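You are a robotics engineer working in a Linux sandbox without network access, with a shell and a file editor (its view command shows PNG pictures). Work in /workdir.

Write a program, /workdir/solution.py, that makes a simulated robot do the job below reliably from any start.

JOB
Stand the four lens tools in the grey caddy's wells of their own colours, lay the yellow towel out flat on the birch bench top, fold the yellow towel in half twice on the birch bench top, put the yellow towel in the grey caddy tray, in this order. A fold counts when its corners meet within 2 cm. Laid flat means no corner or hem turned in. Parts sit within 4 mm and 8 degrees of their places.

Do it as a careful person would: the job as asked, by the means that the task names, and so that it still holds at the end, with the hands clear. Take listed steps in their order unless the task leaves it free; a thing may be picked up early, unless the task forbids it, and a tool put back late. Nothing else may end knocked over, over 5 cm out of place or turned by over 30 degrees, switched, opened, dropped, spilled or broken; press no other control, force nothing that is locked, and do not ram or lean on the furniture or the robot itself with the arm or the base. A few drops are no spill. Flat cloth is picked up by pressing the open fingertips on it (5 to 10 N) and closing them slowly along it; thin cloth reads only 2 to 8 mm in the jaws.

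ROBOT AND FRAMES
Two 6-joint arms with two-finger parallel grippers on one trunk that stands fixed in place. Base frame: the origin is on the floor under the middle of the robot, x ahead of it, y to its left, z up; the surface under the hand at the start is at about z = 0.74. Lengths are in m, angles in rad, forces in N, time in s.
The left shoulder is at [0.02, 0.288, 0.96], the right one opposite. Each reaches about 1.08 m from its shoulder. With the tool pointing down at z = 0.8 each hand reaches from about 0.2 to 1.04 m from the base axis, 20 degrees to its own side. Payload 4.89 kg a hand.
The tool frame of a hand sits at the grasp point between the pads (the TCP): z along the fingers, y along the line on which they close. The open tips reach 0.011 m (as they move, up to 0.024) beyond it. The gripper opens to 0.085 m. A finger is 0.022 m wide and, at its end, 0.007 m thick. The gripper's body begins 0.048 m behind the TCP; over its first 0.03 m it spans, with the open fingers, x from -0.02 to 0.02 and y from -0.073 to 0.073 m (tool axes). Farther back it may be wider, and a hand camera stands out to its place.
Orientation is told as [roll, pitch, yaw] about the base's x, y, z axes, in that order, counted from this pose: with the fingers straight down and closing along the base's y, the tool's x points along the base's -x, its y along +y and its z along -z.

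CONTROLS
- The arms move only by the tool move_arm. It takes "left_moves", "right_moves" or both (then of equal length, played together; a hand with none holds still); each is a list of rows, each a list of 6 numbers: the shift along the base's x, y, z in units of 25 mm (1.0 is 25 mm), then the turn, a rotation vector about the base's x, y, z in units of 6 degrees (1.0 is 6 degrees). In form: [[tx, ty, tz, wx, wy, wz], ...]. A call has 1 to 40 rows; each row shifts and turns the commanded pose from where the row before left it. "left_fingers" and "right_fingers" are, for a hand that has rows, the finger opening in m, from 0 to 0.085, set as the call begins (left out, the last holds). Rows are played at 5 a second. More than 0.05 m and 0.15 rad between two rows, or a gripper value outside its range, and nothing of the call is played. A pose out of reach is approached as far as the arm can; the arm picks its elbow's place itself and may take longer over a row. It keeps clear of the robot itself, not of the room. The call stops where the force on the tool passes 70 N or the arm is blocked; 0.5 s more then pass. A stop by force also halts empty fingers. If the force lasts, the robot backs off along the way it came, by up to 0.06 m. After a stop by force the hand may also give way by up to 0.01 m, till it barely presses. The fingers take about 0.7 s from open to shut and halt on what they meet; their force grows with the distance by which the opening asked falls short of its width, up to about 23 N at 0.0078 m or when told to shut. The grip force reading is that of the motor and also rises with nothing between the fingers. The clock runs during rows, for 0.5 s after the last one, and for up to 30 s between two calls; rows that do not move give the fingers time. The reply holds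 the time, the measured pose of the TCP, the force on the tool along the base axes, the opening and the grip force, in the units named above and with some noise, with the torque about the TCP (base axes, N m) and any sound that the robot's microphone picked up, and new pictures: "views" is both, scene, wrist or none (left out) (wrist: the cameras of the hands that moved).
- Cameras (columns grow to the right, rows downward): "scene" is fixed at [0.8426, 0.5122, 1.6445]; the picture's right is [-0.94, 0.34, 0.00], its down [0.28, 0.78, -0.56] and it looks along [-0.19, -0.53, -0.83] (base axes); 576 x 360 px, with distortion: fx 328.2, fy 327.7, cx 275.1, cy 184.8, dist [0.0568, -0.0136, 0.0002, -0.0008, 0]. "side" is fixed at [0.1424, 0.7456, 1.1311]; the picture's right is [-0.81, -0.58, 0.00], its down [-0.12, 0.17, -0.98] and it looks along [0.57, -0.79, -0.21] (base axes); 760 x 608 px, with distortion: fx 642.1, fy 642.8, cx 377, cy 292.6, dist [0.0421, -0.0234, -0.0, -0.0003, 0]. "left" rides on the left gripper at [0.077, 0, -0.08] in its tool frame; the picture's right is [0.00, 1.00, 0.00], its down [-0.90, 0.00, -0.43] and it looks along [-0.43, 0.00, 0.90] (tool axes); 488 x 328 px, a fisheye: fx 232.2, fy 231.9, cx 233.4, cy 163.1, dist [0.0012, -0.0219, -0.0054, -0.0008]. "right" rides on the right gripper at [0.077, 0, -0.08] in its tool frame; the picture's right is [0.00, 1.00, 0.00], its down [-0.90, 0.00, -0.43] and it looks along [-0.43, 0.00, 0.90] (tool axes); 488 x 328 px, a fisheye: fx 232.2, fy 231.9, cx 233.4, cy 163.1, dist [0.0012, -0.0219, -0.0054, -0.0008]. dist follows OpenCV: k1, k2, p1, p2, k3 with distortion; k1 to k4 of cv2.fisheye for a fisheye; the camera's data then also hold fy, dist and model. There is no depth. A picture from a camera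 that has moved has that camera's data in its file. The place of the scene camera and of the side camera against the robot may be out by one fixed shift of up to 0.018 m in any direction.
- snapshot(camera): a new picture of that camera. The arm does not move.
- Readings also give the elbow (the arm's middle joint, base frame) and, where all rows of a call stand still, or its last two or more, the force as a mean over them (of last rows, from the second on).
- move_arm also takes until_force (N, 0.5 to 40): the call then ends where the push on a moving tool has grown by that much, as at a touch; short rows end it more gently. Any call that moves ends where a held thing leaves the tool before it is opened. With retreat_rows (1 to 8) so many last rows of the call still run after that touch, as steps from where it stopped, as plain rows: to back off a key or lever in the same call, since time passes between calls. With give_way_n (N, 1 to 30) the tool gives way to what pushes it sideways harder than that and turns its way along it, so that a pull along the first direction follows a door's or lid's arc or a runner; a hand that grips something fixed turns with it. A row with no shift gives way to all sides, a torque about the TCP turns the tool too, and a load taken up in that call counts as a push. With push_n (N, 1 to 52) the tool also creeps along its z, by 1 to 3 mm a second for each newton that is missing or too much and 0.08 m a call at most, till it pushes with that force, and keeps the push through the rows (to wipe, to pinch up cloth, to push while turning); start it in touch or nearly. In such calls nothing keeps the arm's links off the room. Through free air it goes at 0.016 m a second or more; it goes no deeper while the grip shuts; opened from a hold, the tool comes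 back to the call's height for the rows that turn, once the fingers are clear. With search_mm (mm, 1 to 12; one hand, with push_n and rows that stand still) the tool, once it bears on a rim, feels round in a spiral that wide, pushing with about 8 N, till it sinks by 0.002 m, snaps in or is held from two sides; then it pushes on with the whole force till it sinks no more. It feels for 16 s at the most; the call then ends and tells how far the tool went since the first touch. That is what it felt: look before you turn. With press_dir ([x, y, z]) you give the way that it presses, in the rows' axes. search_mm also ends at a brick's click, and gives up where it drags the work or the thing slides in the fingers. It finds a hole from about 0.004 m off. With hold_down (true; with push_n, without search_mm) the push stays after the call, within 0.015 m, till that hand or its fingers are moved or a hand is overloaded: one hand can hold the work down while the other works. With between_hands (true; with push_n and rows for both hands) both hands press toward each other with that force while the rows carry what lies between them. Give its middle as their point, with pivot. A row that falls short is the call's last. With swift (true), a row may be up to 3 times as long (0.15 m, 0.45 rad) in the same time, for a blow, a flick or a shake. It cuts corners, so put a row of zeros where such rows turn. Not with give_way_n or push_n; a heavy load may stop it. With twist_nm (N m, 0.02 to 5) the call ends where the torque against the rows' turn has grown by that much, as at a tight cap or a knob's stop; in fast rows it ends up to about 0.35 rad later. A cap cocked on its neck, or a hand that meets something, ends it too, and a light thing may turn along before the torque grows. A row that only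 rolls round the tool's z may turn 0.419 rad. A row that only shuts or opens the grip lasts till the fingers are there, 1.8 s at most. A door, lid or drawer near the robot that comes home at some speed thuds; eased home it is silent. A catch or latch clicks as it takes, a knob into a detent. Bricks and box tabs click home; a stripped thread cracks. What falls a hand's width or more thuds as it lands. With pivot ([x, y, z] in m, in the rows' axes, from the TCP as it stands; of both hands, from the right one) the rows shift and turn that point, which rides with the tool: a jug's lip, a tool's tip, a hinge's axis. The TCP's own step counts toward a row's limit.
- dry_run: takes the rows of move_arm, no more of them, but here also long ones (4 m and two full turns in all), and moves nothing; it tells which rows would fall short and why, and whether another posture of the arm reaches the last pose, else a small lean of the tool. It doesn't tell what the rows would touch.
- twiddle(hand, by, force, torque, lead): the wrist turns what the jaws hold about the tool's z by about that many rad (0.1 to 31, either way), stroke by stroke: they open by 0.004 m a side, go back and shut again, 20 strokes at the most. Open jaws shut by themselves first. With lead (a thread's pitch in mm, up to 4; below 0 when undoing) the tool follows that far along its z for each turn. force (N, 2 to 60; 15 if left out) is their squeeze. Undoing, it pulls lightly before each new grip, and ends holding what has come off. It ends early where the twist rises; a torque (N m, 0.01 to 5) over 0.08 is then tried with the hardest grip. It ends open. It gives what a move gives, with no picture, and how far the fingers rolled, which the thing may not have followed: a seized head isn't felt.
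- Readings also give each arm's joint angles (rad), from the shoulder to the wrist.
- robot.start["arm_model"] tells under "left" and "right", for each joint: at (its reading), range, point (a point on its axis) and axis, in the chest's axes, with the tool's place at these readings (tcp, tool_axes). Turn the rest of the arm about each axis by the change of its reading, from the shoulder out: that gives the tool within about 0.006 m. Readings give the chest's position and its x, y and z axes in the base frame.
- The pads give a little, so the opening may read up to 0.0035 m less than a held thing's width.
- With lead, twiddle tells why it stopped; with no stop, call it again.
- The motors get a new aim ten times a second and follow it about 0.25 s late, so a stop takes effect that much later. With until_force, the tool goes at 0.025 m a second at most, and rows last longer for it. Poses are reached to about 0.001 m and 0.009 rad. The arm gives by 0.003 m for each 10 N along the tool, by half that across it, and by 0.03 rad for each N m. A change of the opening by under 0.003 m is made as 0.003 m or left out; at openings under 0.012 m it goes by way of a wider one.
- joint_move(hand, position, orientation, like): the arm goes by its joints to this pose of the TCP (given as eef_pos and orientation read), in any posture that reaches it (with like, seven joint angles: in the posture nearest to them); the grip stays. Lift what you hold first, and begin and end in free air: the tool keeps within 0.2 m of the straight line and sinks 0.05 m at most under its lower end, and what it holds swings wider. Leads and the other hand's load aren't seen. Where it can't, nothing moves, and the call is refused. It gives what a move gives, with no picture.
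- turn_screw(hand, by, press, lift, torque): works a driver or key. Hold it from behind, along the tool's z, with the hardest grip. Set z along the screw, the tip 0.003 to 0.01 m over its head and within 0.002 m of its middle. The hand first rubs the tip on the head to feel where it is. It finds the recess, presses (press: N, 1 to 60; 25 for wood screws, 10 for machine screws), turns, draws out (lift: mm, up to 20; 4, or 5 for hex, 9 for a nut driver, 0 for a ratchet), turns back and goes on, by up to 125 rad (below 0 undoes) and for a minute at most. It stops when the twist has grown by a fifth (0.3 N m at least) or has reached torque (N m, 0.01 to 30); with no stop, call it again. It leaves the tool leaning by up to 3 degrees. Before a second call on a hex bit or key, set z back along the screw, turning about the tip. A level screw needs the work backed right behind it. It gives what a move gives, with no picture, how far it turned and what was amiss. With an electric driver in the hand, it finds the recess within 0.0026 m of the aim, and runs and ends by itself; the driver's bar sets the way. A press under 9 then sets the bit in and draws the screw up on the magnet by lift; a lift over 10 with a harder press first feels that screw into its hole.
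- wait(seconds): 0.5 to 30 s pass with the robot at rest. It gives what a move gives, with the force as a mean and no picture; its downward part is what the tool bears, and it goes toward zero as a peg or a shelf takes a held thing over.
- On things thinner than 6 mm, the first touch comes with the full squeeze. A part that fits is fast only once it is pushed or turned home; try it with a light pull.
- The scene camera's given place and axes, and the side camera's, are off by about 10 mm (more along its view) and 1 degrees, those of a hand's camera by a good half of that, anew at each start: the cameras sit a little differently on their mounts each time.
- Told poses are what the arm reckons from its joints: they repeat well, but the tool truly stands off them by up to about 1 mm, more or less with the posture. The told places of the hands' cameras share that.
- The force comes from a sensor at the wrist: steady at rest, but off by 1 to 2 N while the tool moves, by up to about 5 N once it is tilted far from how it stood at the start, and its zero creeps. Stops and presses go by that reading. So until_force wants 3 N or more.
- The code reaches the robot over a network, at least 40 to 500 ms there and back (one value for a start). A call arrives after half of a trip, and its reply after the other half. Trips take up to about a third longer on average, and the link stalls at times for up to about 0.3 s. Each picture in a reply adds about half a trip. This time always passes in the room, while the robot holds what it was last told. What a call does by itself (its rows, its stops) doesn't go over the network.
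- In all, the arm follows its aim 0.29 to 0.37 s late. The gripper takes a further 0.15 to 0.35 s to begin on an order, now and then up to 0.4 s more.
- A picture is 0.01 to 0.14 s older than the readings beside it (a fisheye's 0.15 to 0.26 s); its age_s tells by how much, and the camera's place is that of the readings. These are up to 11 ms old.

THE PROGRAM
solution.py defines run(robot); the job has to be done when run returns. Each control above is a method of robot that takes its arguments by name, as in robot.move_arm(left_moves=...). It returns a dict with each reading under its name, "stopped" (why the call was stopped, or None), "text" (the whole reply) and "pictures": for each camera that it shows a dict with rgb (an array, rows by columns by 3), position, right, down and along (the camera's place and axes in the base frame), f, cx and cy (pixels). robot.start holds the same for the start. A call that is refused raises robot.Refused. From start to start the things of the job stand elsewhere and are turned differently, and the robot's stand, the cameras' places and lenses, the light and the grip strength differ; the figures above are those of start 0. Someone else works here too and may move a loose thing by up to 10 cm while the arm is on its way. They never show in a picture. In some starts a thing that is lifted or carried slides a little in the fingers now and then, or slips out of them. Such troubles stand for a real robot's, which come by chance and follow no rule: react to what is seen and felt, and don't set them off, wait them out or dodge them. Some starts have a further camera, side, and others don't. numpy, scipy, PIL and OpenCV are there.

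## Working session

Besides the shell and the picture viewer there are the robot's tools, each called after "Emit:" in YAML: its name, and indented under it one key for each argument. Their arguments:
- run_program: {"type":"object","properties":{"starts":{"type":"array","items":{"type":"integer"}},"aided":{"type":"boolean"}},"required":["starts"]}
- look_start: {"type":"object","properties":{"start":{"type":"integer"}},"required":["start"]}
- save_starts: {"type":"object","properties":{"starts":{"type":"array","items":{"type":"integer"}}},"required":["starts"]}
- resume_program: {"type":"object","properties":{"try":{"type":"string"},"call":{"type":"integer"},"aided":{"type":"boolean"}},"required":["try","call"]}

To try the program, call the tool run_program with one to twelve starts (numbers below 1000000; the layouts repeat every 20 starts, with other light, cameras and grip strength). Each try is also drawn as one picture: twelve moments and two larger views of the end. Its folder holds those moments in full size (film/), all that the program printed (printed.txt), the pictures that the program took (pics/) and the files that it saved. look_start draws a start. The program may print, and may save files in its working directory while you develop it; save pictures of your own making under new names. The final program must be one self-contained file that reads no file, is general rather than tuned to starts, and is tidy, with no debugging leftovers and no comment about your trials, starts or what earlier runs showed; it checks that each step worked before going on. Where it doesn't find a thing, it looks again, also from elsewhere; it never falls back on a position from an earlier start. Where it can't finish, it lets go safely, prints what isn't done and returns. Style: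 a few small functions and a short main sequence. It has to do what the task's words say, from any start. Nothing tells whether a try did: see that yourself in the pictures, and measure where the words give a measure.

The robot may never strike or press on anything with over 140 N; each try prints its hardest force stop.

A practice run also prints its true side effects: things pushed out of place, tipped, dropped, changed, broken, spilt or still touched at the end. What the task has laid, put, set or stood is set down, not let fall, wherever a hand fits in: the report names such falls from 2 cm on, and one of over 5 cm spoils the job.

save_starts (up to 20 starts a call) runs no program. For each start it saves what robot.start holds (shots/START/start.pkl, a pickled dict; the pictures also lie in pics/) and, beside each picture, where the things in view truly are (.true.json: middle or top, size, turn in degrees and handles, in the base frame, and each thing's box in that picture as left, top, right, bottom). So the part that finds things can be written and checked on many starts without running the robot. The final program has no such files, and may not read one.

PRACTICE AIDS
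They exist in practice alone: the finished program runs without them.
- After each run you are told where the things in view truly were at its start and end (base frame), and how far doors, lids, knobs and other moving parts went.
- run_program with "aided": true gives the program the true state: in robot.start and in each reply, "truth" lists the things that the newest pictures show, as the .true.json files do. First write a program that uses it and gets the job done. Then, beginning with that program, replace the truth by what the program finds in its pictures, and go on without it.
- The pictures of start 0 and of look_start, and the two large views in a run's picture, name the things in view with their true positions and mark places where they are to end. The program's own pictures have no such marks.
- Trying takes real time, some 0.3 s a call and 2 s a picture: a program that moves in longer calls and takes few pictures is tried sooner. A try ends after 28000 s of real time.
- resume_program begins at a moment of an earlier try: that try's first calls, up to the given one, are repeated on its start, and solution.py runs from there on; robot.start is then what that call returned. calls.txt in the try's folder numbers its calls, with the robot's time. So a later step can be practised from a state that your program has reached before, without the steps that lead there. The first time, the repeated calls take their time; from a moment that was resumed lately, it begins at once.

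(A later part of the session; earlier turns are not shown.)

View /tmp/a.png

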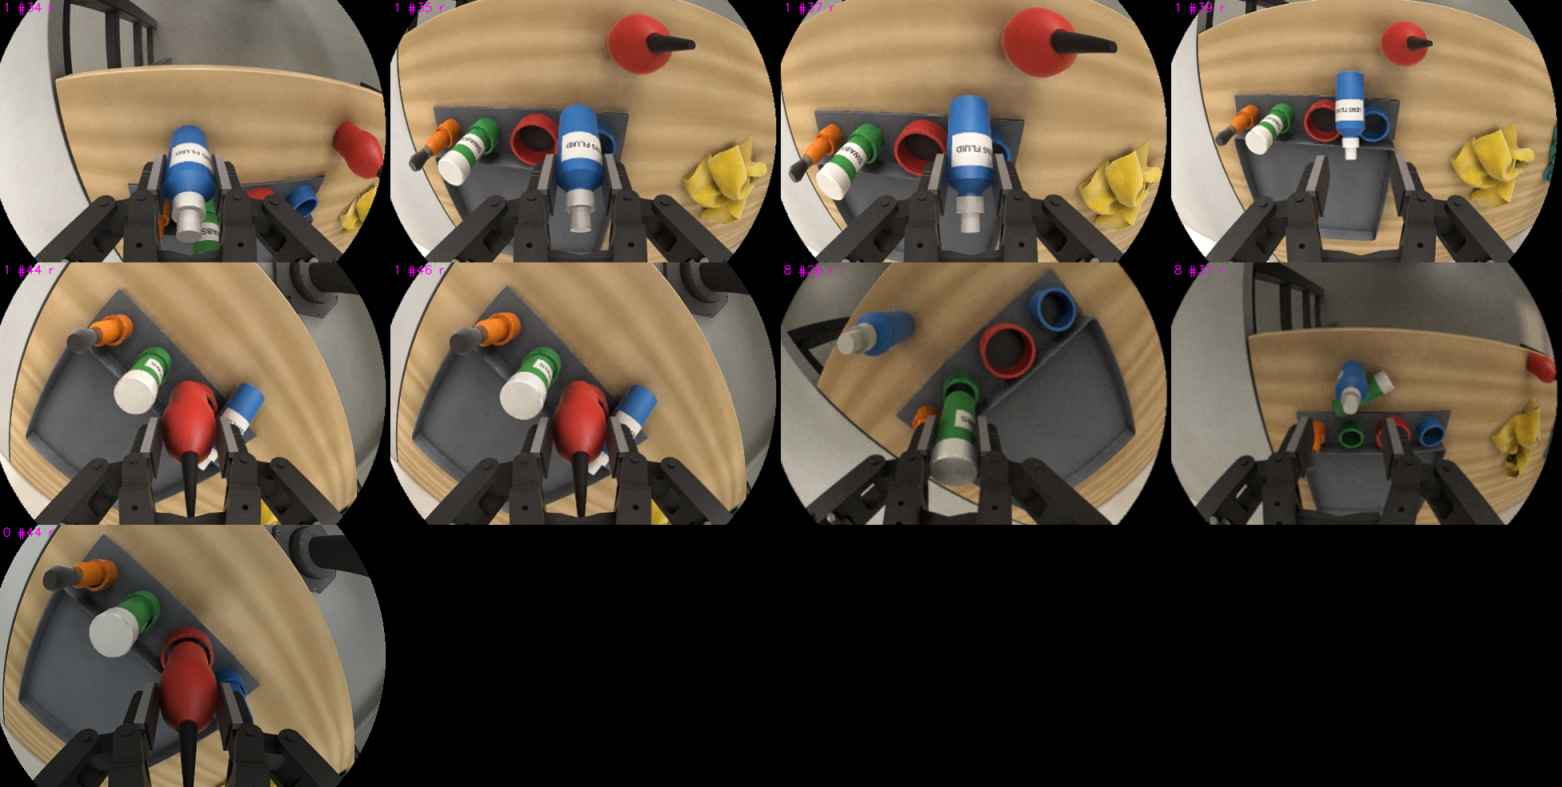

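```bash
cd /workdir/dev; cat > inhand.py <<'E'
import pickle,glob,sys,numpy as np
from scipy.spatial.transform import Rotation as R
N={'orange brush':(0.020,0.781,0.055),'green swab tube':(0.027,0.78,0.062),'blue spray bottle':(0.032,0.787,0.060),'red blower':(0.040,0.796,0.067)}
for run in sorted(glob.glob('../runs/%s_start*'%sys.argv[1])):
    out={}
    for e in pickle.load(open(run+'/log.pkl','rb')):
        if e['tag']=='mounts': break
        if e['tag']!='pic' or 't' not in e['st']: continue
        st=e['st']; p=np.array(st['right_eef_pos'])
        for t in st['truth']:
            if t['name'] in N and abs(st['right_gripper_width']-N[t['name']][0])<0.005 and st['right_gripper_force']>10 and np.linalg.norm((t['centre']-p)[:2])<0.02:
                d=R.from_euler('z',-st['right_orientation'][2]).apply(t['centre']-p); d[2]-=N[t['name']][1]-0.74-N[t['name']][2]
                out.setdefault(t['name'][0],[]).append('%d,%d,%d/%d'%(*np.round(d*1e3),t['tilt']))
    print(run[-7:],' | '.join(k+' '+' '.join(v) for k,v in out.items()))
E
python3 inhand.py 005; for s in 1 9 5; do echo == $s; sed -n '/^ROUND/,$p' ../runs/005_start$s/dbg.txt | grep "push_n\|until_force\|ROUND\|reach\|left the\|stopped" | sed 's/np.float64//g; s/views.: .[a-z]*.//; s/stopped in row.*as was/STOP/; s/ r=[0-9]*//' | cut -c1-215 | tail -n 12; done
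```

```text
_start0 o 0,0,0/0 1,0,0/1 0,0,-1/0 | g 1,0,-1/1 1,0,-1/1 1,0,-1/1 | b 0,-1,0/0 1,0,0/0 1,0,0/0 | r 1,0,-1/0 2,0,-1/0 1,0,-1/0
_start1 o 1,0,0/0 1,0,-1/0 2,0,0/0 | g 1,0,0/0 0,1,1/0 0,0,2/0 | b 2,0,-1/0 -1,0,-10/21 -2,1,-10/37 | r 2,0,-1/0 2,0,-1/1 3,0,-1/1
_start2 o 2,0,0/0 2,0,0/1 1,0,0/0 | g 0,0,0/1 0,1,0/0 0,0,0/0 | b -1,0,1/0 0,1,0/0 -1,1,1/0 | r 0,0,-1/0 -1,0,-2/0 0,0,-1/0
_start3 o 1,1,0/0 2,0,0/0 2,1,0/0 | g 1,1,0/0 1,0,0/0 1,0,0/0 | b 1,0,0/0 0,1,0/0 0,0,1/0 | r 0,-1,-2/0 1,0,-1/0 1,-1,-1/0
_start5 o 0,0,0/0 0,0,0/1 -1,0,0/0 | g 1,0,0/0 0,0,1/0 0,0,1/0 | b 1,0,0/0 1,-1,0/0 1,-1,1/0 | r 1,-1,-1/1 0,-1,-3/2 1,-1,-2/2
_start7 o 0,-1,-1/0 0,0,-1/0 1,0,0/0 | g -1,0,0/0 0,0,0/1 0,0,0/0 | b 0,0,0/0 0,-1,0/0 0,0,1/0 | r 0,0,-1/0 0,0,-1/0 0,0,0/0
_start8 o 3,0,0/0 3,0,0/0 3,0,0/0 | g 2,0,-1/0 2,0,0/1 2,0,0/0 | b 1,0,1/0 1,0,1/0 1,0,1/0 | r 1,0,-2/1 1,0,-2/1 0,0,-2/1
_start9 o 1,0,0/0 1,0,0/0 1,0,0/0 | g 1,0,0/1 0,0,-1/1 0,0,0/0 | b 1,0,1/0 1,0,1/0 1,0,1/0 | r 1,1,-1/0 1,0,-1/0 1,0,-1/0
== 1
ROUND cover 0.28 cost 0.224 [([0.719, 0.114], 98), ([0.731, 0.057], 149), ([0.782, -0.017], 114), ([0.888, 0.061], 93), ([0.921, 0.112], 100), ([0.828, 0.204], 116), ([0.776, 0.176], 130)]
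#55 t=118.0 3 L [0.9049, 0.1141, 0.7664] [0, 0, -30] F[-0.4, 0.9, 5.2] w0.0328/1 {'push_n': 7}
#56 t=119.9 3 L [0.9051, 0.1136, 0.767] [0, 0, -30] F[2.1, -0.7, 7.1] w0.0019/22 {'push_n': 7, ', 'left_fingers': 0.0}
ROUND cover 0.37 cost 0.171 [([0.631, 0.007], 102), ([0.802, 0.049], 104), ([0.856, 0.27], 77), ([0.586, 0.044], 96)]
#65 t=140.5 3 L [0.8405, 0.2485, 0.7653] [0, 0, -30] F[-1.5, 0.4, 4.4] w0.0328/0 {'push_n': 7}
#66 t=142.8 3 L [0.8406, 0.2482, 0.7661] [0, 0, -30] F[-1.7, 0.6, 7.3] w0.0035/22 {'push_n': 7, ', 'left_fingers': 0.0}
ROUND cover 0.35 cost 0.172 [([0.581, 0.042], 103), ([0.612, 0.015], 108), ([0.737, 0.039], 149), ([0.842, 0.286], 103)]
#75 t=162.2 3 L [0.6035, 0.0521, 0.7667] [0, 0, -45] F[-0.4, 0.4, 4.0] w0.0320/0 {'push_n': 7}
#76 t=168.2 3 L [0.6035, 0.0522, 0.7671] [0, 0, -45] F[1.7, 0.5, 6.9] w0.0040/5 {'push_n': 7, ', 'left_fingers': 0.0}
ROUND cover 0.50 cost 0.177 [([0.656, -0.029], 73), ([0.832, 0.051], 107), ([0.87, 0.252], 102), ([0.708, 0.238], 120), ([0.667, 0.178], 143)]
#85 t=190.9 3 L [0.7284, 0.2241, 0.766] [0, 0, -101] F[-1.0, -0.1, 3.0] w0.0323/0 R [0.6731, -0.0113, 0.7674] [0, 0, 109] F[-0.8, 0.5, 1.7] w0.0320/0 {'push_n': 7}
#86 t=196.9 3 L [0.7276, 0.224, 0.766] [0, 0, -101] F[-1.8, 0.8, 7.1] w0.0000/18 R [0.6734, -0.0112, 0.7662] [0, 0, 109] F[-0.7, 0.2, 7.1] w0.0045/7 {'push_n': 7, ', 'left_fingers': 0.0, 'right_fingers': 0.0}
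== 9
#56 t=131.6 3 L [0.7475, 0.1326, 0.7676] [0, 0, 0] F[0.0, 0.3, 6.9] w0.0036/10 {'push_n': 7, ', 'left_fingers': 0.0}
ROUND cover 0.39 cost 0.155 [([0.745, 0.049], 71), ([0.87, 0.063], 115), ([0.951, 0.183], 149), ([0.933, 0.32], 124), ([0.807, 0.301], 104)]
#65 t=154.1 3 L [0.8287, 0.2887, 0.7653] [0, 0, -104] F[-0.1, -0.3, 5.0] w0.0319/0 R [0.7771, 0.0729, 0.7654] [0, 0, 76] F[-1.2, -0.1, 4.7] w0.0329/0 {'push_n': 7}
#66 t=160.2 3 L [0.8289, 0.2888, 0.766] [0, 0, -104] F[1.3, -0.4, 6.8] w0.0000/21 R [0.7773, 0.0731, 0.7663] [0, 0, 76] F[-0.3, -0.2, 7.0] w0.0060/4 {'push_n': 7, ', 'left_fingers': 0.0, 'right_fingers': 0.0}
#67 t=161.5 3 L [0.8283, 0.2886, 0.7911] [0, 0, -104] F[0.9, -1.0, -1.6] w0.0000/22 R [0.7763, 0.0729, 0.7921] [0, 0, 76] F[-0.5, -1.1, -0.2] w0.0000/20 {} stopped in row 3 (right hand): the held thing left the tool
ROUND cover 0.39 cost 0.158 [([0.75, 0.046], 72), ([0.867, 0.064], 120), ([0.906, 0.331], 124), ([0.794, 0.298], 102)]
#74 t=179.8 3 L [0.8201, 0.2886, 0.7654] [0, 0, -100] F[0.3, -0.5, 5.4] w0.0317/0 R [0.7722, 0.0599, 0.7653] [0, 0, 110] F[-1.0, -1.0, 6.6] w0.0324/0 {'push_n': 7}
#75 t=182.9 3 L [0.8206, 0.2882, 0.766] [0, 0, -100] F[1.9, -0.1, 6.8] w0.0000/22 R [0.7727, 0.0602, 0.7661] [0, 0, 110] F[-0.7, -1.3, 7.1] w0.0000/22 {'push_n': 7, ', 'left_fingers': 0.0, 'right_fingers': 0.0}
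#76 t=184.5 3 L [0.82, 0.2878, 0.7925] [0, 0, -100] F[0.4, -1.5, -1.0] w0.0000/22 R [0.7714, 0.0599, 0.7928] [0, 0, 110] F[-0.4, -1.1, 0.1] w0.0000/22 {} stopped in row 3 (left hand): the held thing left the tool; t
ROUND cover 0.37 cost 0.161 [([0.744, 0.041], 70), ([0.844, 0.058], 124), ([0.904, 0.327], 120), ([0.789, 0.296], 100)]
#83 t=200.9 3 L [0.7541, 0.0652, 0.7657] [0, 0, -15] F[-1.2, 0.7, 7.6] w0.0319/1 {'push_n': 7}
#84 t=203.7 3 L [0.7545, 0.0653, 0.7666] [0, -1, -15] F[1.5, -1.1, 6.5] w0.0017/27 {'push_n': 7, ', 'left_fingers': 0.0}
== 5
#65 t=162.3 3 L [0.7429, 0.1669, 0.7659] [0, 0, -15] F[-1.0, 0.4, 6.0] w0.0328/0 {'push_n': 7}
#66 t=164.4 3 L [0.7433, 0.1664, 0.7669] [0, 0, -15] F[1.0, -1.2, 7.8] w0.0024/29 {'push_n': 7, ', 'left_fingers': 0.0}
ROUND cover 0.39 cost 0.127 [([0.547, -0.031], 132), ([0.671, -0.03], 111), ([0.74, 0.114], 138), ([0.762, 0.175], 83), ([0.488, 0.037], 100)]
#75 t=189.2 3 L [0.7307, 0.1626, 0.766] [0, 0, -139] F[-1.4, 0.4, 7.4] w0.0323/1 R [0.5097, 0.0268, 0.7655] [0, 0, 27] F[-0.8, -0.1, 5.0] w0.0321/0 {'push_n': 7}
#76 t=195.5 3 L [0.731, 0.1638, 0.7684] [0, 0, -138] F[0.1, 1.5, 7.5] w0.0032/29 R [0.5102, 0.0269, 0.7661] [0, 0, 27] F[-0.9, 0.7, 7.3] w0.0013/2 {'push_n': 7, ', 'left_fingers': 0.0, 'right_fingers': 0.0}
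#78 t=198.8 10 L [0.6617, 0.1544, 0.8824] [0, 0, -127] F[0.1, -0.6, -0.7] w0.0032/29 R [0.5061, -0.024, 0.8833] [0, 0, 47] F[0.3, 0.1, 0.6] w0.0004/0 {'} stopped in row 4 (right hand): the held thing left the tool; 
#79 t=203.9 19 L [0.6614, 0.2474, 0.8828] [0, 0, -127] F[0.0, -1.0, 0.2] w0.0032/29 R [0.5058, -0.1169, 0.883] [0, 0, 47] F[0.4, 0.3, 0.7] w0.0004/0 {', 'until_force': 3}
ROUND cover 0.43 cost 0.149 [([0.545, 0.049], 94), ([0.847, 0.124], 130), ([0.86, 0.173], 78), ([0.664, 0.24], 126), ([0.539, 0.153], 127)]
#87 t=230.5 3 L [0.8271, 0.1403, 0.7656] [0, 0, -136] F[-1.2, 0.3, 5.8] w0.0323/0 R [0.5483, 0.0706, 0.7657] [0, 0, 14] F[-0.9, -0.4, 5.3] w0.0321/0 {'push_n': 7}
#88 t=236.8 3 L [0.8277, 0.1404, 0.7666] [0, 0, -136] F[1.2, 0.8, 7.1] w0.0052/3 R [0.5491, 0.0707, 0.7659] [0, 0, 14] F[0.4, -0.3, 7.1] w0.0024/4 {'push_n': 7, ', 'left_fingers': 0.0, 'right_fingers': 0.0}
#90 t=241.7 11 L [0.6012, 0.1444, 1.0166] [0, 1, -112] F[0.2, 0.2, -0.4] w0.0015/29 R [0.5068, -0.0863, 1.016] [0, 0, 68] F[-0.3, 0.4, 0.4] w0.0008/0 {'} stopped in row 8 (right hand): the held thing left the tool; 
#91 t=246.2 16 L [0.6015, 0.2228, 1.0168] [0, 1, -112] F[-0.6, -0.6, -0.6] w0.0015/29 R [0.5066, -0.1639, 1.0161] [0, 0, 68] F[0.0, 0.8, 0.8] w0.0008/0 {', 'until_force': 3}
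```

```bash
cd /workdir; ls; ls dev runs; wc -l dev/*.py; cat dev/p1_core.py dev/p2_rig.py
```

```text
dev
mont.py
pics
runs
shots
solution.py
start0
tab.py
dev:
base.py
c1.py
c2.py
c3.py
c4.py
c5.py
dbg.py
e1.py
e2.py
e3.py
e4.py
inhand.py
p1_core.py
p2_rig.py
p3_tools.py
p4_cloth.py
rounds.py
show.py
t1.py

runs:
002_start0
003_start0
003_start1
003_start2
003_start3
003_start4
003_start5
004_start13
004_start7
004_start8
005_start0
005_start1
005_start2
005_start3
005_start5
005_start7
005_start8
005_start9
   46 dev/base.py
   13 dev/c1.py
   20 dev/c2.py
   19 dev/c3.py
   43 dev/c4.py
   38 dev/c5.py
   41 dev/dbg.py
   24 dev/e1.py
   30 dev/e2.py
   18 dev/e3.py
   11 dev/e4.py
   14 dev/inhand.py
  163 dev/p1_core.py
   82 dev/p2_rig.py
  202 dev/p3_tools.py
  187 dev/p4_cloth.py
   32 dev/rounds.py
   14 dev/show.py
   11 dev/t1.py
 1008 total
"""Stow four lens tools in the caddy, spread the towel, fold it twice and lay it in the tray."""
import collections
import functools
import itertools

import cv2
import numpy as np
from scipy.optimize import least_squares
from scipy.spatial.transform import Rotation

TABLE = 0.74
DOWN = np.diag([-1.0, 1.0, -1.0])
SIDE = {"left": 1, "right": -1}
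BOTH = ("left", "right")
TRAVEL = 0.16  # height of the TCP at which the fingers pass over everything on the bench

# Profiles are (height, radius) in mm, the first `coloured` points of them in the tool's colour.
Tool = collections.namedtuple("Tool", "name profile coloured grip_height grip_width well_offset well_radius")
TOOLS = {
    "orange": Tool("orange brush", [(0, 10), (48, 10), (53, 6), (60, 5.5), (75, 7.5), (82, 6.5)],
                   3, 0.055, 0.020, -0.088, 14.5),
    "green": Tool("green swab tube", [(0, 13), (65, 13), (66, 13.5), (80, 13.5)], 2, 0.062, 0.027, -0.0362, 17.5),
    "blue": Tool("blue spray bottle", [(0, 16), (62, 16), (72, 9), (82, 9), (83, 6), (95, 6)],
                 3, 0.060, 0.032, 0.084, 20.5),
    "red": Tool("red blower", [(0, 20), (20, 20), (40, 23), (55, 20.5), (66, 15), (75, 7), (77, 5), (112, 2)],
                6, 0.067, 0.046, 0.024, 25),
}
WELL_FLOOR, WELL_RIM = 0.003, 0.0265
TRAY_OFFSET = 0.142  # from the row of wells to the middle of the tray
TOWEL = 0.30


class GiveUp(Exception):
    """A step cannot be finished."""


def unit(v):
    return np.asarray(v, float) / max(np.linalg.norm(v), 1e-9)


def turn(axis, degrees):
    return Rotation.from_rotvec(unit(axis) * np.radians(degrees)).as_matrix()


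def heading(v):
    return np.degrees(np.arctan2(v[1], v[0]))


def above(xy, height):
    return np.array([xy[0], xy[1], TABLE + height])


def upright(yaw=0.0):
    return turn([0, 0, 1], yaw) @ DOWN


# ---------------------------------------------------------------- cameras

def balanced(rgb):
    """The picture's colours, scaled so that the birch top has its usual tint and a green of 1."""
    rgb = cv2.GaussianBlur(rgb.astype(np.float32), (0, 0), 0.6) + 4
    warm, yellow = np.log(rgb[..., 0] / rgb[..., 1]), np.log(rgb[..., 1] / rgb[..., 2])
    wood = (abs(warm - 0.19) < 0.14) & (abs(yellow - 0.38) < 0.18) & (rgb[..., 1] > 50)
    if wood.sum() < 500:
        return rgb / 160
    tint = np.exp([np.median(warm[wood]) - 0.19, 0, 0.38 - np.median(yellow[wood])])
    return rgb / (tint * np.median(rgb[..., 1][wood])).astype(np.float32)


def colour_mask(rgb, colour):
    r, g, b = rgb[..., 0], rgb[..., 1], rgb[..., 2]
    tests = {
        "red": lambda: (r > 1.7 * g) & (g - b < 0.25 * (r - b)) & (r - g > 0.1),
        "orange": lambda: (r > 1.5 * g) & (g - b > 0.27 * (r - b)) & (r > 2.7 * b) & (r - g > 0.15),
        "green": lambda: (g > 1.2 * r) & (g > 1.2 * b) & (g - r > 0.05),
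        "blue": lambda: (b > 1.5 * r) & (b > 1.2 * g) & (b - r > 0.1),
        "yellow": lambda: (g > 1.9 * b) & (r > g) & (r < 1.4 * g) & (g > 0.15),
        "teal": lambda: (g > 1.5 * r) & (b < 1.2 * g) & (g < 1.2 * b) & (g - r > 0.06),
        "wood": lambda: (r > 1.08 * g) & (r < 1.4 * g) & (g > 1.25 * b) & (g < 1.9 * b) & (g > 0.3),
    }
    return tests[colour]().astype(np.uint8)


def sample(image, pixels):
    flat = np.asarray(pixels, np.float32).reshape(-1, pixels.shape[-2], 2)
    values = cv2.remap(image, flat, None, cv2.INTER_LINEAR)
    return values.reshape(pixels.shape[:-1] + image.shape[2:])


class View:
    """A hand camera's picture, its told place corrected by the mount's error."""

    def __init__(self, picture, mount):
        self.picture = picture
        told = np.array([picture[k] for k in ("right", "down", "along")], float)
        self.axes = Rotation.from_rotvec(mount[:3]).as_matrix() @ told
        self.place = np.array(picture["position"], float) + told.T @ mount[3:]
        self.lens = np.array([[picture["f"], 0, picture["cx"]], [0, picture["fy"], picture["cy"]], [0, 0, 1]])
        self.dist = np.array(picture["dist"], float)

    def rgb(self):
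        return balanced(self.picture["rgb"])

    def project(self, points):
        local = (np.asarray(points, float) - self.place) @ self.axes.T
        radial = np.maximum(np.hypot(local[..., 0], local[..., 1]), 1e-9)
        angle = np.arctan2(radial, local[..., 2])
        bent = np.where(angle < 1.2, angle * np.polyval([*self.dist[::-1], 1], angle ** 2), 9)
        return local[..., :2] * (bent / radial)[..., None] * self.lens.diagonal()[:2] + self.lens[:2, 2]

    def rays(self, pixels):
        flat = cv2.fisheye.undistortPoints(np.asarray(pixels, float).reshape(-1, 1, 2), self.lens, self.dist)[:, 0]
        return np.c_[flat, np.ones(len(flat))] @ self.axes

    def hit(self, pixels, height):
        rays = self.rays(pixels)
        return self.place[:2] + rays[:, :2] * ((TABLE + height - self.place[2]) / rays[:, 2:])


    def blobs(self, colour, height):
        """Where patches of a colour would lie if they were at this height."""
        _, _, stats, centres = cv2.connectedComponentsWithStats(colour_mask(self.rgb, colour))
        centres = centres[1:][stats[1:, 4] >= 20]
        return [xy for xy in (self.hit(centres, height) if len(centres) else [])
                if np.linalg.norm(xy - self.place[:2]) < 1.6 * (self.place[2] - TABLE)]


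def silhouette(view, profile, xy):
    """Points on the outline of an upright round thing, and the outward direction at each in the picture."""
    profile = np.array(profile) / 1000
    heights = np.linspace(profile[0, 0], profile[-1, 0], 30)
    radii = np.interp(heights, *profile.T)
    angles = np.linspace(0, 2 * np.pi, 96, endpoint=False)
    outward = np.tile(np.c_[np.cos(angles), np.sin(angles), 0 * angles], (len(heights), 1))
    points = above(xy, 0) + outward * np.repeat(radii, 96)[:, None] + np.outer(np.repeat(heights, 96), [0, 0, 1])
    rays = points - view.place
    passing = view.place[:2] + rays[:, None, :2] * ((TABLE + heights - view.place[2]) / rays[:, 2:])[..., None]
    free = np.flatnonzero((np.linalg.norm(passing - xy, axis=2) - radii).min(axis=1) > -0.00003)
    free = free[np.unique(np.round(view.project(points[free]) / 2), axis=0, return_index=True)[1]]
    normals = view.project(points[free] + 0.001 * outward[free]) - view.project(points[free])
    return points[free], normals / (np.linalg.norm(normals, axis=1, keepdims=True) + 1e-9)


def slide(view, image, profile, xy, span, step, gap, merit):
    """Slide an outline over the bench to where the image differs most between its inside and outside."""
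    points, normals = silhouette(view, profile, xy)
    steps = np.arange(-span, span + step / 2, step)
    shifts = np.array([(x, y, 0) for x in steps for y in steps])
    pixels = view.project(points + shifts[:, None])
    scores = merit(sample(image, pixels - gap * normals) - sample(image, pixels + gap * normals)).mean(axis=1)
    return xy + shifts[scores.argmax(), :2], float(scores.max())


def locate(view, colour, profile, xy, span, coloured=None):
    """A round thing's place near xy, and the share of its coloured outline that shows."""
    mask = cv2.GaussianBlur(colour_mask(view.rgb, colour).astype(np.float32), (0, 0), 0.6)
    xy, share = slide(view, mask, coloured or profile, xy, span, 0.0012, 2.0, lambda d: d)
    image = np.sqrt(view.rgb)
    image -= 0.7 * image.mean(axis=2, keepdims=True)
    for span, step in ((0.003, 0.0005), (0.0006, 0.00015)):
        xy, _ = slide(view, image, profile, xy, span, step, 1.0, lambda d: np.linalg.norm(d, axis=-1) ** 0.5)
    return xy, share


# ---------------------------------------------------------------- arms

def in_reach(hand, position, rotation, limit=0.805):
    """Whether the arm's wrist joint stays within the length of upper arm and forearm."""
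    wrist = position - 0.242 * rotation[:, 2] - [0.06, 0.42 * SIDE[hand], 0.96]
    azimuth = np.arctan2(wrist[1], wrist[0]) + SIDE[hand] * np.arcsin(0.134 / max(np.hypot(*wrist[:2]), 0.135))
    normal = np.array([-np.sin(azimuth), np.cos(azimuth), 0])
    return np.linalg.norm(wrist - 0.1 * unit(np.cross(rotation[:, 2], normal)) + SIDE[hand] * 0.134 * normal) < limit


def leaned(hand, position, rotation, outward=None):
    """The pose, with the fingers pointed away from the shoulder as far as reaching it needs."""
    outward = position[:2] - [0.06, 0.42 * SIDE[hand]] if outward is None else outward
    for tilt in range(0, 75, 3):
        tilted = turn([outward[1], -outward[0], 0], tilt) @ rotation
        if in_reach(hand, position, tilted):
            break
    return position, tilted


class Rig:
    """The robot, moved by poses in the base frame, and what it last reported."""

    def __init__(self, robot):
        self.robot, self.state = robot, robot.start
        self.mounts = {hand: np.zeros(6) for hand in SIDE}

    def pose(self, hand):
        rotation = Rotation.from_euler("xyz", self.state[f"{hand}_orientation"]).as_matrix() @ DOWN
        return np.array(self.state[f"{hand}_eef_pos"], float), rotation

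    def width(self, hand):
        return self.state[f"{hand}_gripper_width"]

    def force(self, hand):
        return np.array(self.state[f"{hand}_ft_force"], float)

    def rows(self, paths, step, spin):
        now, rows = {hand: self.pose(hand) for hand in paths}, {hand: [] for hand in paths}
        for goals in zip(*paths.values()):
            goals = dict(zip(paths, goals))
            shifts = {h: goals[h][0] - now[h][0] for h in paths}
            turns = {h: Rotation.from_matrix(goals[h][1] @ now[h][1].T).as_rotvec(degrees=True) for h in paths}
            count = int(max(max(np.linalg.norm(shifts[h]) / step, np.linalg.norm(turns[h]) / spin) for h in paths)) + 1
            for hand in paths:
                rows[hand] += [np.r_[shifts[hand] / 0.025, turns[hand] / 6] / count] * count
            now = goals
        return {hand: np.array(rows[hand]).tolist() for hand in paths}

    def play(self, rows, fingers=None, **options):
        if fingers is not None:
            options.update({f"{hand}_fingers": float(fingers) for hand in rows})
        self.state = self.robot.move_arm(**{f"{hand}_moves": rows[hand] for hand in rows}, **options)

    def move(self, paths, step=0.045, spin=8.2, rest=0, views="none", **options):
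        """Lead each hand through its list of poses; tell whether all got to the last one."""
        rows = {hand: r + [[0] * 6] * rest for hand, r in self.rows(paths, step, spin).items()}
        count = len(next(iter(rows.values())))
        for first in range(0, count, 40):
            self.play({hand: r[first:first + 40] for hand, r in rows.items()},
                      views=views if first + 40 >= count else "none", **options)
            if self.state["stopped"]:
                return False
        return all(np.linalg.norm(self.pose(hand)[0] - path[-1][0]) < 0.008 for hand, path in paths.items())

    def shift(self, hands, offset, **options):
        return self.move({hand: [(self.pose(hand)[0] + offset, self.pose(hand)[1])] for hand in hands}, **options)

    def grip(self, hands, opening, rows=1, **options):
        self.play({hand: [[0] * 6] * rows for hand in hands}, fingers=opening, **options)

    def view(self, hand):
        pictures = self.state.get("pictures") or {}
        if hand not in pictures:
            pictures = self.robot.snapshot(camera=hand)["pictures"]
        return View(pictures[hand], self.mounts[hand])

    def look(self, hand, *path, **options):
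        self.move({hand: list(path)}, rest=2, views="wrist", **options)
        return self.view(hand)
```

```bash
cd /workdir/dev; cat p3_tools.py
```

```text
# ---------------------------------------------------------------- caddy

def well_place(caddy, colour):
    """The caddy is (x, y, angle): the middle of its row of wells and the direction toward its tray."""
    return caddy[:2] + TOOLS[colour].well_offset * np.array([-np.sin(caddy[2]), np.cos(caddy[2])])


def see_well(view, colour, xy, span):
    radius = TOOLS[colour].well_radius
    return locate(view, colour, [(1000 * WELL_FLOOR, radius), (1000 * WELL_RIM, radius)], xy, span)


def match_caddy(view):
    """The caddy's pose from at least three coloured patches spaced like its wells."""
    blobs = {colour: view.blobs(colour, 0.018) for colour in TOOLS}
    best, best_score = None, 2.0
    for a, b in itertools.combinations(TOOLS, 2):
        apart = TOOLS[b].well_offset - TOOLS[a].well_offset
        for p, q in itertools.product(blobs[a], blobs[b]):
            if abs(np.linalg.norm(q - p) / abs(apart) - 1) < 0.15:
                along = unit((q - p) / apart)
                caddy = np.r_[p - TOOLS[a].well_offset * along, np.arctan2(-along[0], along[1])]
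                misses = [min([np.linalg.norm(xy - well_place(caddy, c)) for xy in blobs[c]] + [1]) for c in TOOLS]
                score = sum(max(0, 1 - miss / 0.015) for miss in misses)
                if score > best_score:
                    best, best_score = caddy, score
    return best


def find_caddy(rig):
    for xy in ((0.68, -0.25), (0.78, -0.3), (0.6, -0.1), (0.6, -0.45), (0.75, -0.05), (0.5, -0.25)):
        caddy = match_caddy(rig.look("right", leaned("right", above(xy, 0.24), upright())))
        if caddy is not None:
            return caddy
    raise GiveUp("the caddy was not found")


def calibrate(rig, hand, caddy, stations):
    """Fit the hand camera's mount to views of the wells; the right hand also fits the caddy's pose."""
    pictures = [rig.look(hand, leaned(hand, above(caddy[:2] + offset, height), upright(yaw))).picture
                for offset, height, yaw in stations]

    def misfit(x):
        views = [View(picture, x[:6]) for picture in pictures]
        errors = [views[i].project(above(well_place(x[6:], colour), 0.016)) - pixel for i, colour, pixel in seen]
        return np.r_[np.ravel(errors), 20 * x[:3], 30 * x[3:6], (1 if hand == "right" else 1000) * (x[6:] - caddy)]

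    fit = np.r_[rig.mounts[hand], caddy]
    for span in (0.028, 0.004):
        seen = []
        for (i, picture), colour in itertools.product(enumerate(pictures), TOOLS):
            view = View(picture, fit[:6])
            xy, share = see_well(view, colour, well_place(fit[6:], colour), span)
            if share > 0.7:
                seen.append((i, colour, view.project(above(xy, 0.016))))
        fit = least_squares(misfit, fit, loss="soft_l1" if span > 0.01 else "cauchy", f_scale=0.5, x_scale=0.01).x
    dbg("calibrated", hand, len(seen), fit, np.median(abs(misfit(fit)[:-9])), abs(misfit(fit)[:-9]).max())  #D
    rig.mounts[hand] = fit[:6]
    return fit[6:]


def survey(rig):
    caddy = find_caddy(rig)
    caddy = calibrate(rig, "right", caddy, [((0.06, 0), 0.14, 0), ((0, 0.02), 0.16, -70), ((0.05, 0), 0.25, 0),
                                            ((0, -0.02), 0.16, 80)])
    rig.move({"right": [(above(caddy[:2] + [-0.1, -0.2], 0.25), upright())]})
    calibrate(rig, "left", caddy, [((0.06, 0.14), 0.22, 0), ((0.02, 0.1), 0.15, -45), ((0.02, 0.08), 0.16, -100)])
    park(rig, "left")
    return caddy


def park(rig, hand):
    here, rotation = rig.pose(hand)
    path = [leaned(hand, above(here, TRAVEL), rotation)] if here[2] < TABLE + TRAVEL - 0.01 else []
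    rig.move({hand: path + [(above([0.5, 0.48 * SIDE[hand]], 0.27), upright())]})


# ---------------------------------------------------------------- lens tools

@functools.cache
def hand_points(opening):
    """Points on the fingers, the gripper's body and the camera, in the tool frame."""
    half = opening / 2
    boxes = [((-0.011, 0.011), (half, half + 0.009), (0.0, 0.024)), ((-0.011, 0.011), (half, half + 0.015), (-0.02, 0.0)),
             ((-0.018, 0.018), (half, half + 0.032), (-0.05, -0.02)), ((-0.02, 0.02), (0, 0.068), (-0.078, -0.048)),
             ((-0.055, 0.1), (0, 0.02), (-0.1, -0.072)), ((-0.04, 0.04), (0, 0.045), (-0.12, -0.078))]
    points = np.vstack([list(itertools.product(*[np.linspace(a, b, int((b - a) / 0.008) + 2) for a, b in box]))
                        for box in boxes])
    return np.vstack([points, points * [1, -1, 1]])


def clearance(points, places):
    """The least distance from any of the points to the tools standing at these places."""
    least = 0.1
    for colour, xy in places.items():
        profile = np.array(TOOLS[colour].profile) / 1000 + [WELL_FLOOR, 0]
        heights = points[:, 2] - TABLE
        aside = np.linalg.norm(points[:, :2] - xy, axis=1) - np.interp(heights, *profile.T)
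        least = min(least, np.hypot(np.maximum(aside, 0), np.maximum(heights - profile[-1, 0], 0)).min())
    return least


def free_yaw(hand, position, opening, others, liked):
    """The turn of the hand, near the one liked, that keeps it clear of the other tools on its way down."""
    points = hand_points(opening)
    return max(range(-105, 121, 15), key=lambda yaw: min(
        clearance(points @ upright(yaw).T + position, others), 0.012) - 0.00002 * abs(yaw - liked))


def see_tool(view, colour, xy, span):
    tool = TOOLS[colour]
    return locate(view, colour, tool.profile, xy, span, tool.profile[:tool.coloured])


def spot_tool(view, colour, caddy):
    """The best sighting of a tool anywhere but at its well: (place, share of its outline seen)."""
    well = view.hit(view.project(above(well_place(caddy, colour), 0.016)), 0.035)[0]
    sightings = [see_tool(view, colour, xy, 0.022) for xy in view.blobs(colour, 0.035) if np.linalg.norm(xy - well) > 0.02]
    sightings = [s for s in sightings if np.linalg.norm(s[0] - well_place(caddy, colour)) > 0.025]
    return max(sightings, key=lambda s: s[1], default=(None, 0))


def find_tools(rig, caddy, colours):
    best = {colour: (None, 0.25) for colour in colours}
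    for i, offset in enumerate(((-0.1, -0.08), (-0.1, 0.12), (-0.1, 0.3), (0.08, 0.2), (0.08, -0.05), (-0.05, -0.2))):
        view = rig.look("right", leaned("right", above(caddy[:2] + offset, 0.2), upright()))
        for colour in colours:
            best[colour] = max(best[colour], spot_tool(view, colour, caddy), key=lambda s: s[1])
        if i > 0 and all(xy is not None for xy, _ in best.values()):
            break
    dbg("tools", best)  #D
    return {colour: xy for colour, (xy, _) in best.items() if xy is not None}


def pick_tool(rig, colour, places, caddy):
    """Take the tool from above; tell whether it is in the hand."""
    tool, others = TOOLS[colour], {c: xy for c, xy in places.items() if c != colour}
    opening = tool.grip_width + 0.016
    yaw = free_yaw("right", above(places[colour], tool.grip_height), opening, others, 0)
    view = rig.look("right", (above(places[colour], TRAVEL - 0.015), upright(yaw)), fingers=opening)
    xy, share = see_tool(view, colour, places[colour], 0.012)
    dbg("pick", colour, yaw, xy, xy - places[colour], share)  #D
    if share < 0.2:
        return False
    places[colour] = xy
    view = rig.look("right", (above(xy, tool.grip_height + 0.03), upright(yaw)), step=0.02)
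    dbg("   low", *see_tool(view, colour, xy, 0.006))  #D
    if not rig.move({"right": [(above(xy, tool.grip_height), upright(yaw))]}, step=0.005, until_force=6, views="wrist"):
        rig.shift(["right"], [0, 0, 0.09])
        return False
    rig.grip(["right"], 0.0, views="wrist")
    if abs(rig.width("right") - tool.grip_width) > 0.008:
        rig.grip(["right"], opening)
        rig.shift(["right"], [0, 0, 0.09])
        return False
    return True


def carry_height(colour, start, goal, others):
    """The least height of the tool's foot at which tool and hand pass the other tools."""
    tool = TOOLS[colour]
    ring = [(r / 1000 * np.cos(a), r / 1000 * np.sin(a), tool.grip_height - z / 1000)
            for z, r in tool.profile for a in np.arange(0, 6.28, 0.4)]
    points = np.vstack([hand_points(tool.grip_width), ring])
    for height in np.arange(0.036, 0.14, 0.012):
        if all(clearance(points @ upright(yaw).T + above(xy, height + tool.grip_height), others) > 0.006
               for *xy, yaw in np.linspace(start, goal, 25)):
            break
    return height


def place_tool(rig, colour, places, caddy):
    tool, others = TOOLS[colour], {c: xy for c, xy in places.items() if c != colour}
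    here, rotation = rig.pose("right")
    well, held_yaw = well_place(caddy, colour), heading(-rotation[:, 0])
    opening = tool.grip_width + 0.012
    yaw = free_yaw("right", above(well, tool.grip_height + WELL_FLOOR), opening, others, held_yaw)
    height = tool.grip_height + carry_height(colour, [*here[:2], held_yaw], [*well, yaw], others)
    dbg("place", colour, yaw, height - tool.grip_height)  #D
    rig.look("right", (above(here, height), rotation), (above(well, height), upright(yaw)),
             (above(well, tool.grip_height + 0.036), upright(yaw)), step=0.03)
    rig.move({"right": [(above(well, tool.grip_height + 0.033), upright(yaw))]})
    rig.move({"right": [(above(well, tool.grip_height - 0.002), upright(yaw))]}, step=0.004, until_force=4, views="wrist")
    rig.grip(["right"], opening)
    view = rig.look("right", (above(well, TRAVEL - 0.015), upright(yaw)))
    xy, share = see_tool(view, colour, well, 0.006)
    dbg("   placed", xy - well, share)  #D
    places[colour] = well
    return True


def stow_tools(rig, caddy):
    places = find_tools(rig, caddy, list(TOOLS))
    for colour in TOOLS:
        for _ in range(3):
            if colour in places and pick_tool(rig, colour, places, caddy) and place_tool(rig, colour, places, caddy):
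                break
            places.update(find_tools(rig, caddy, [colour]))
    park(rig, "right")
    return places
```

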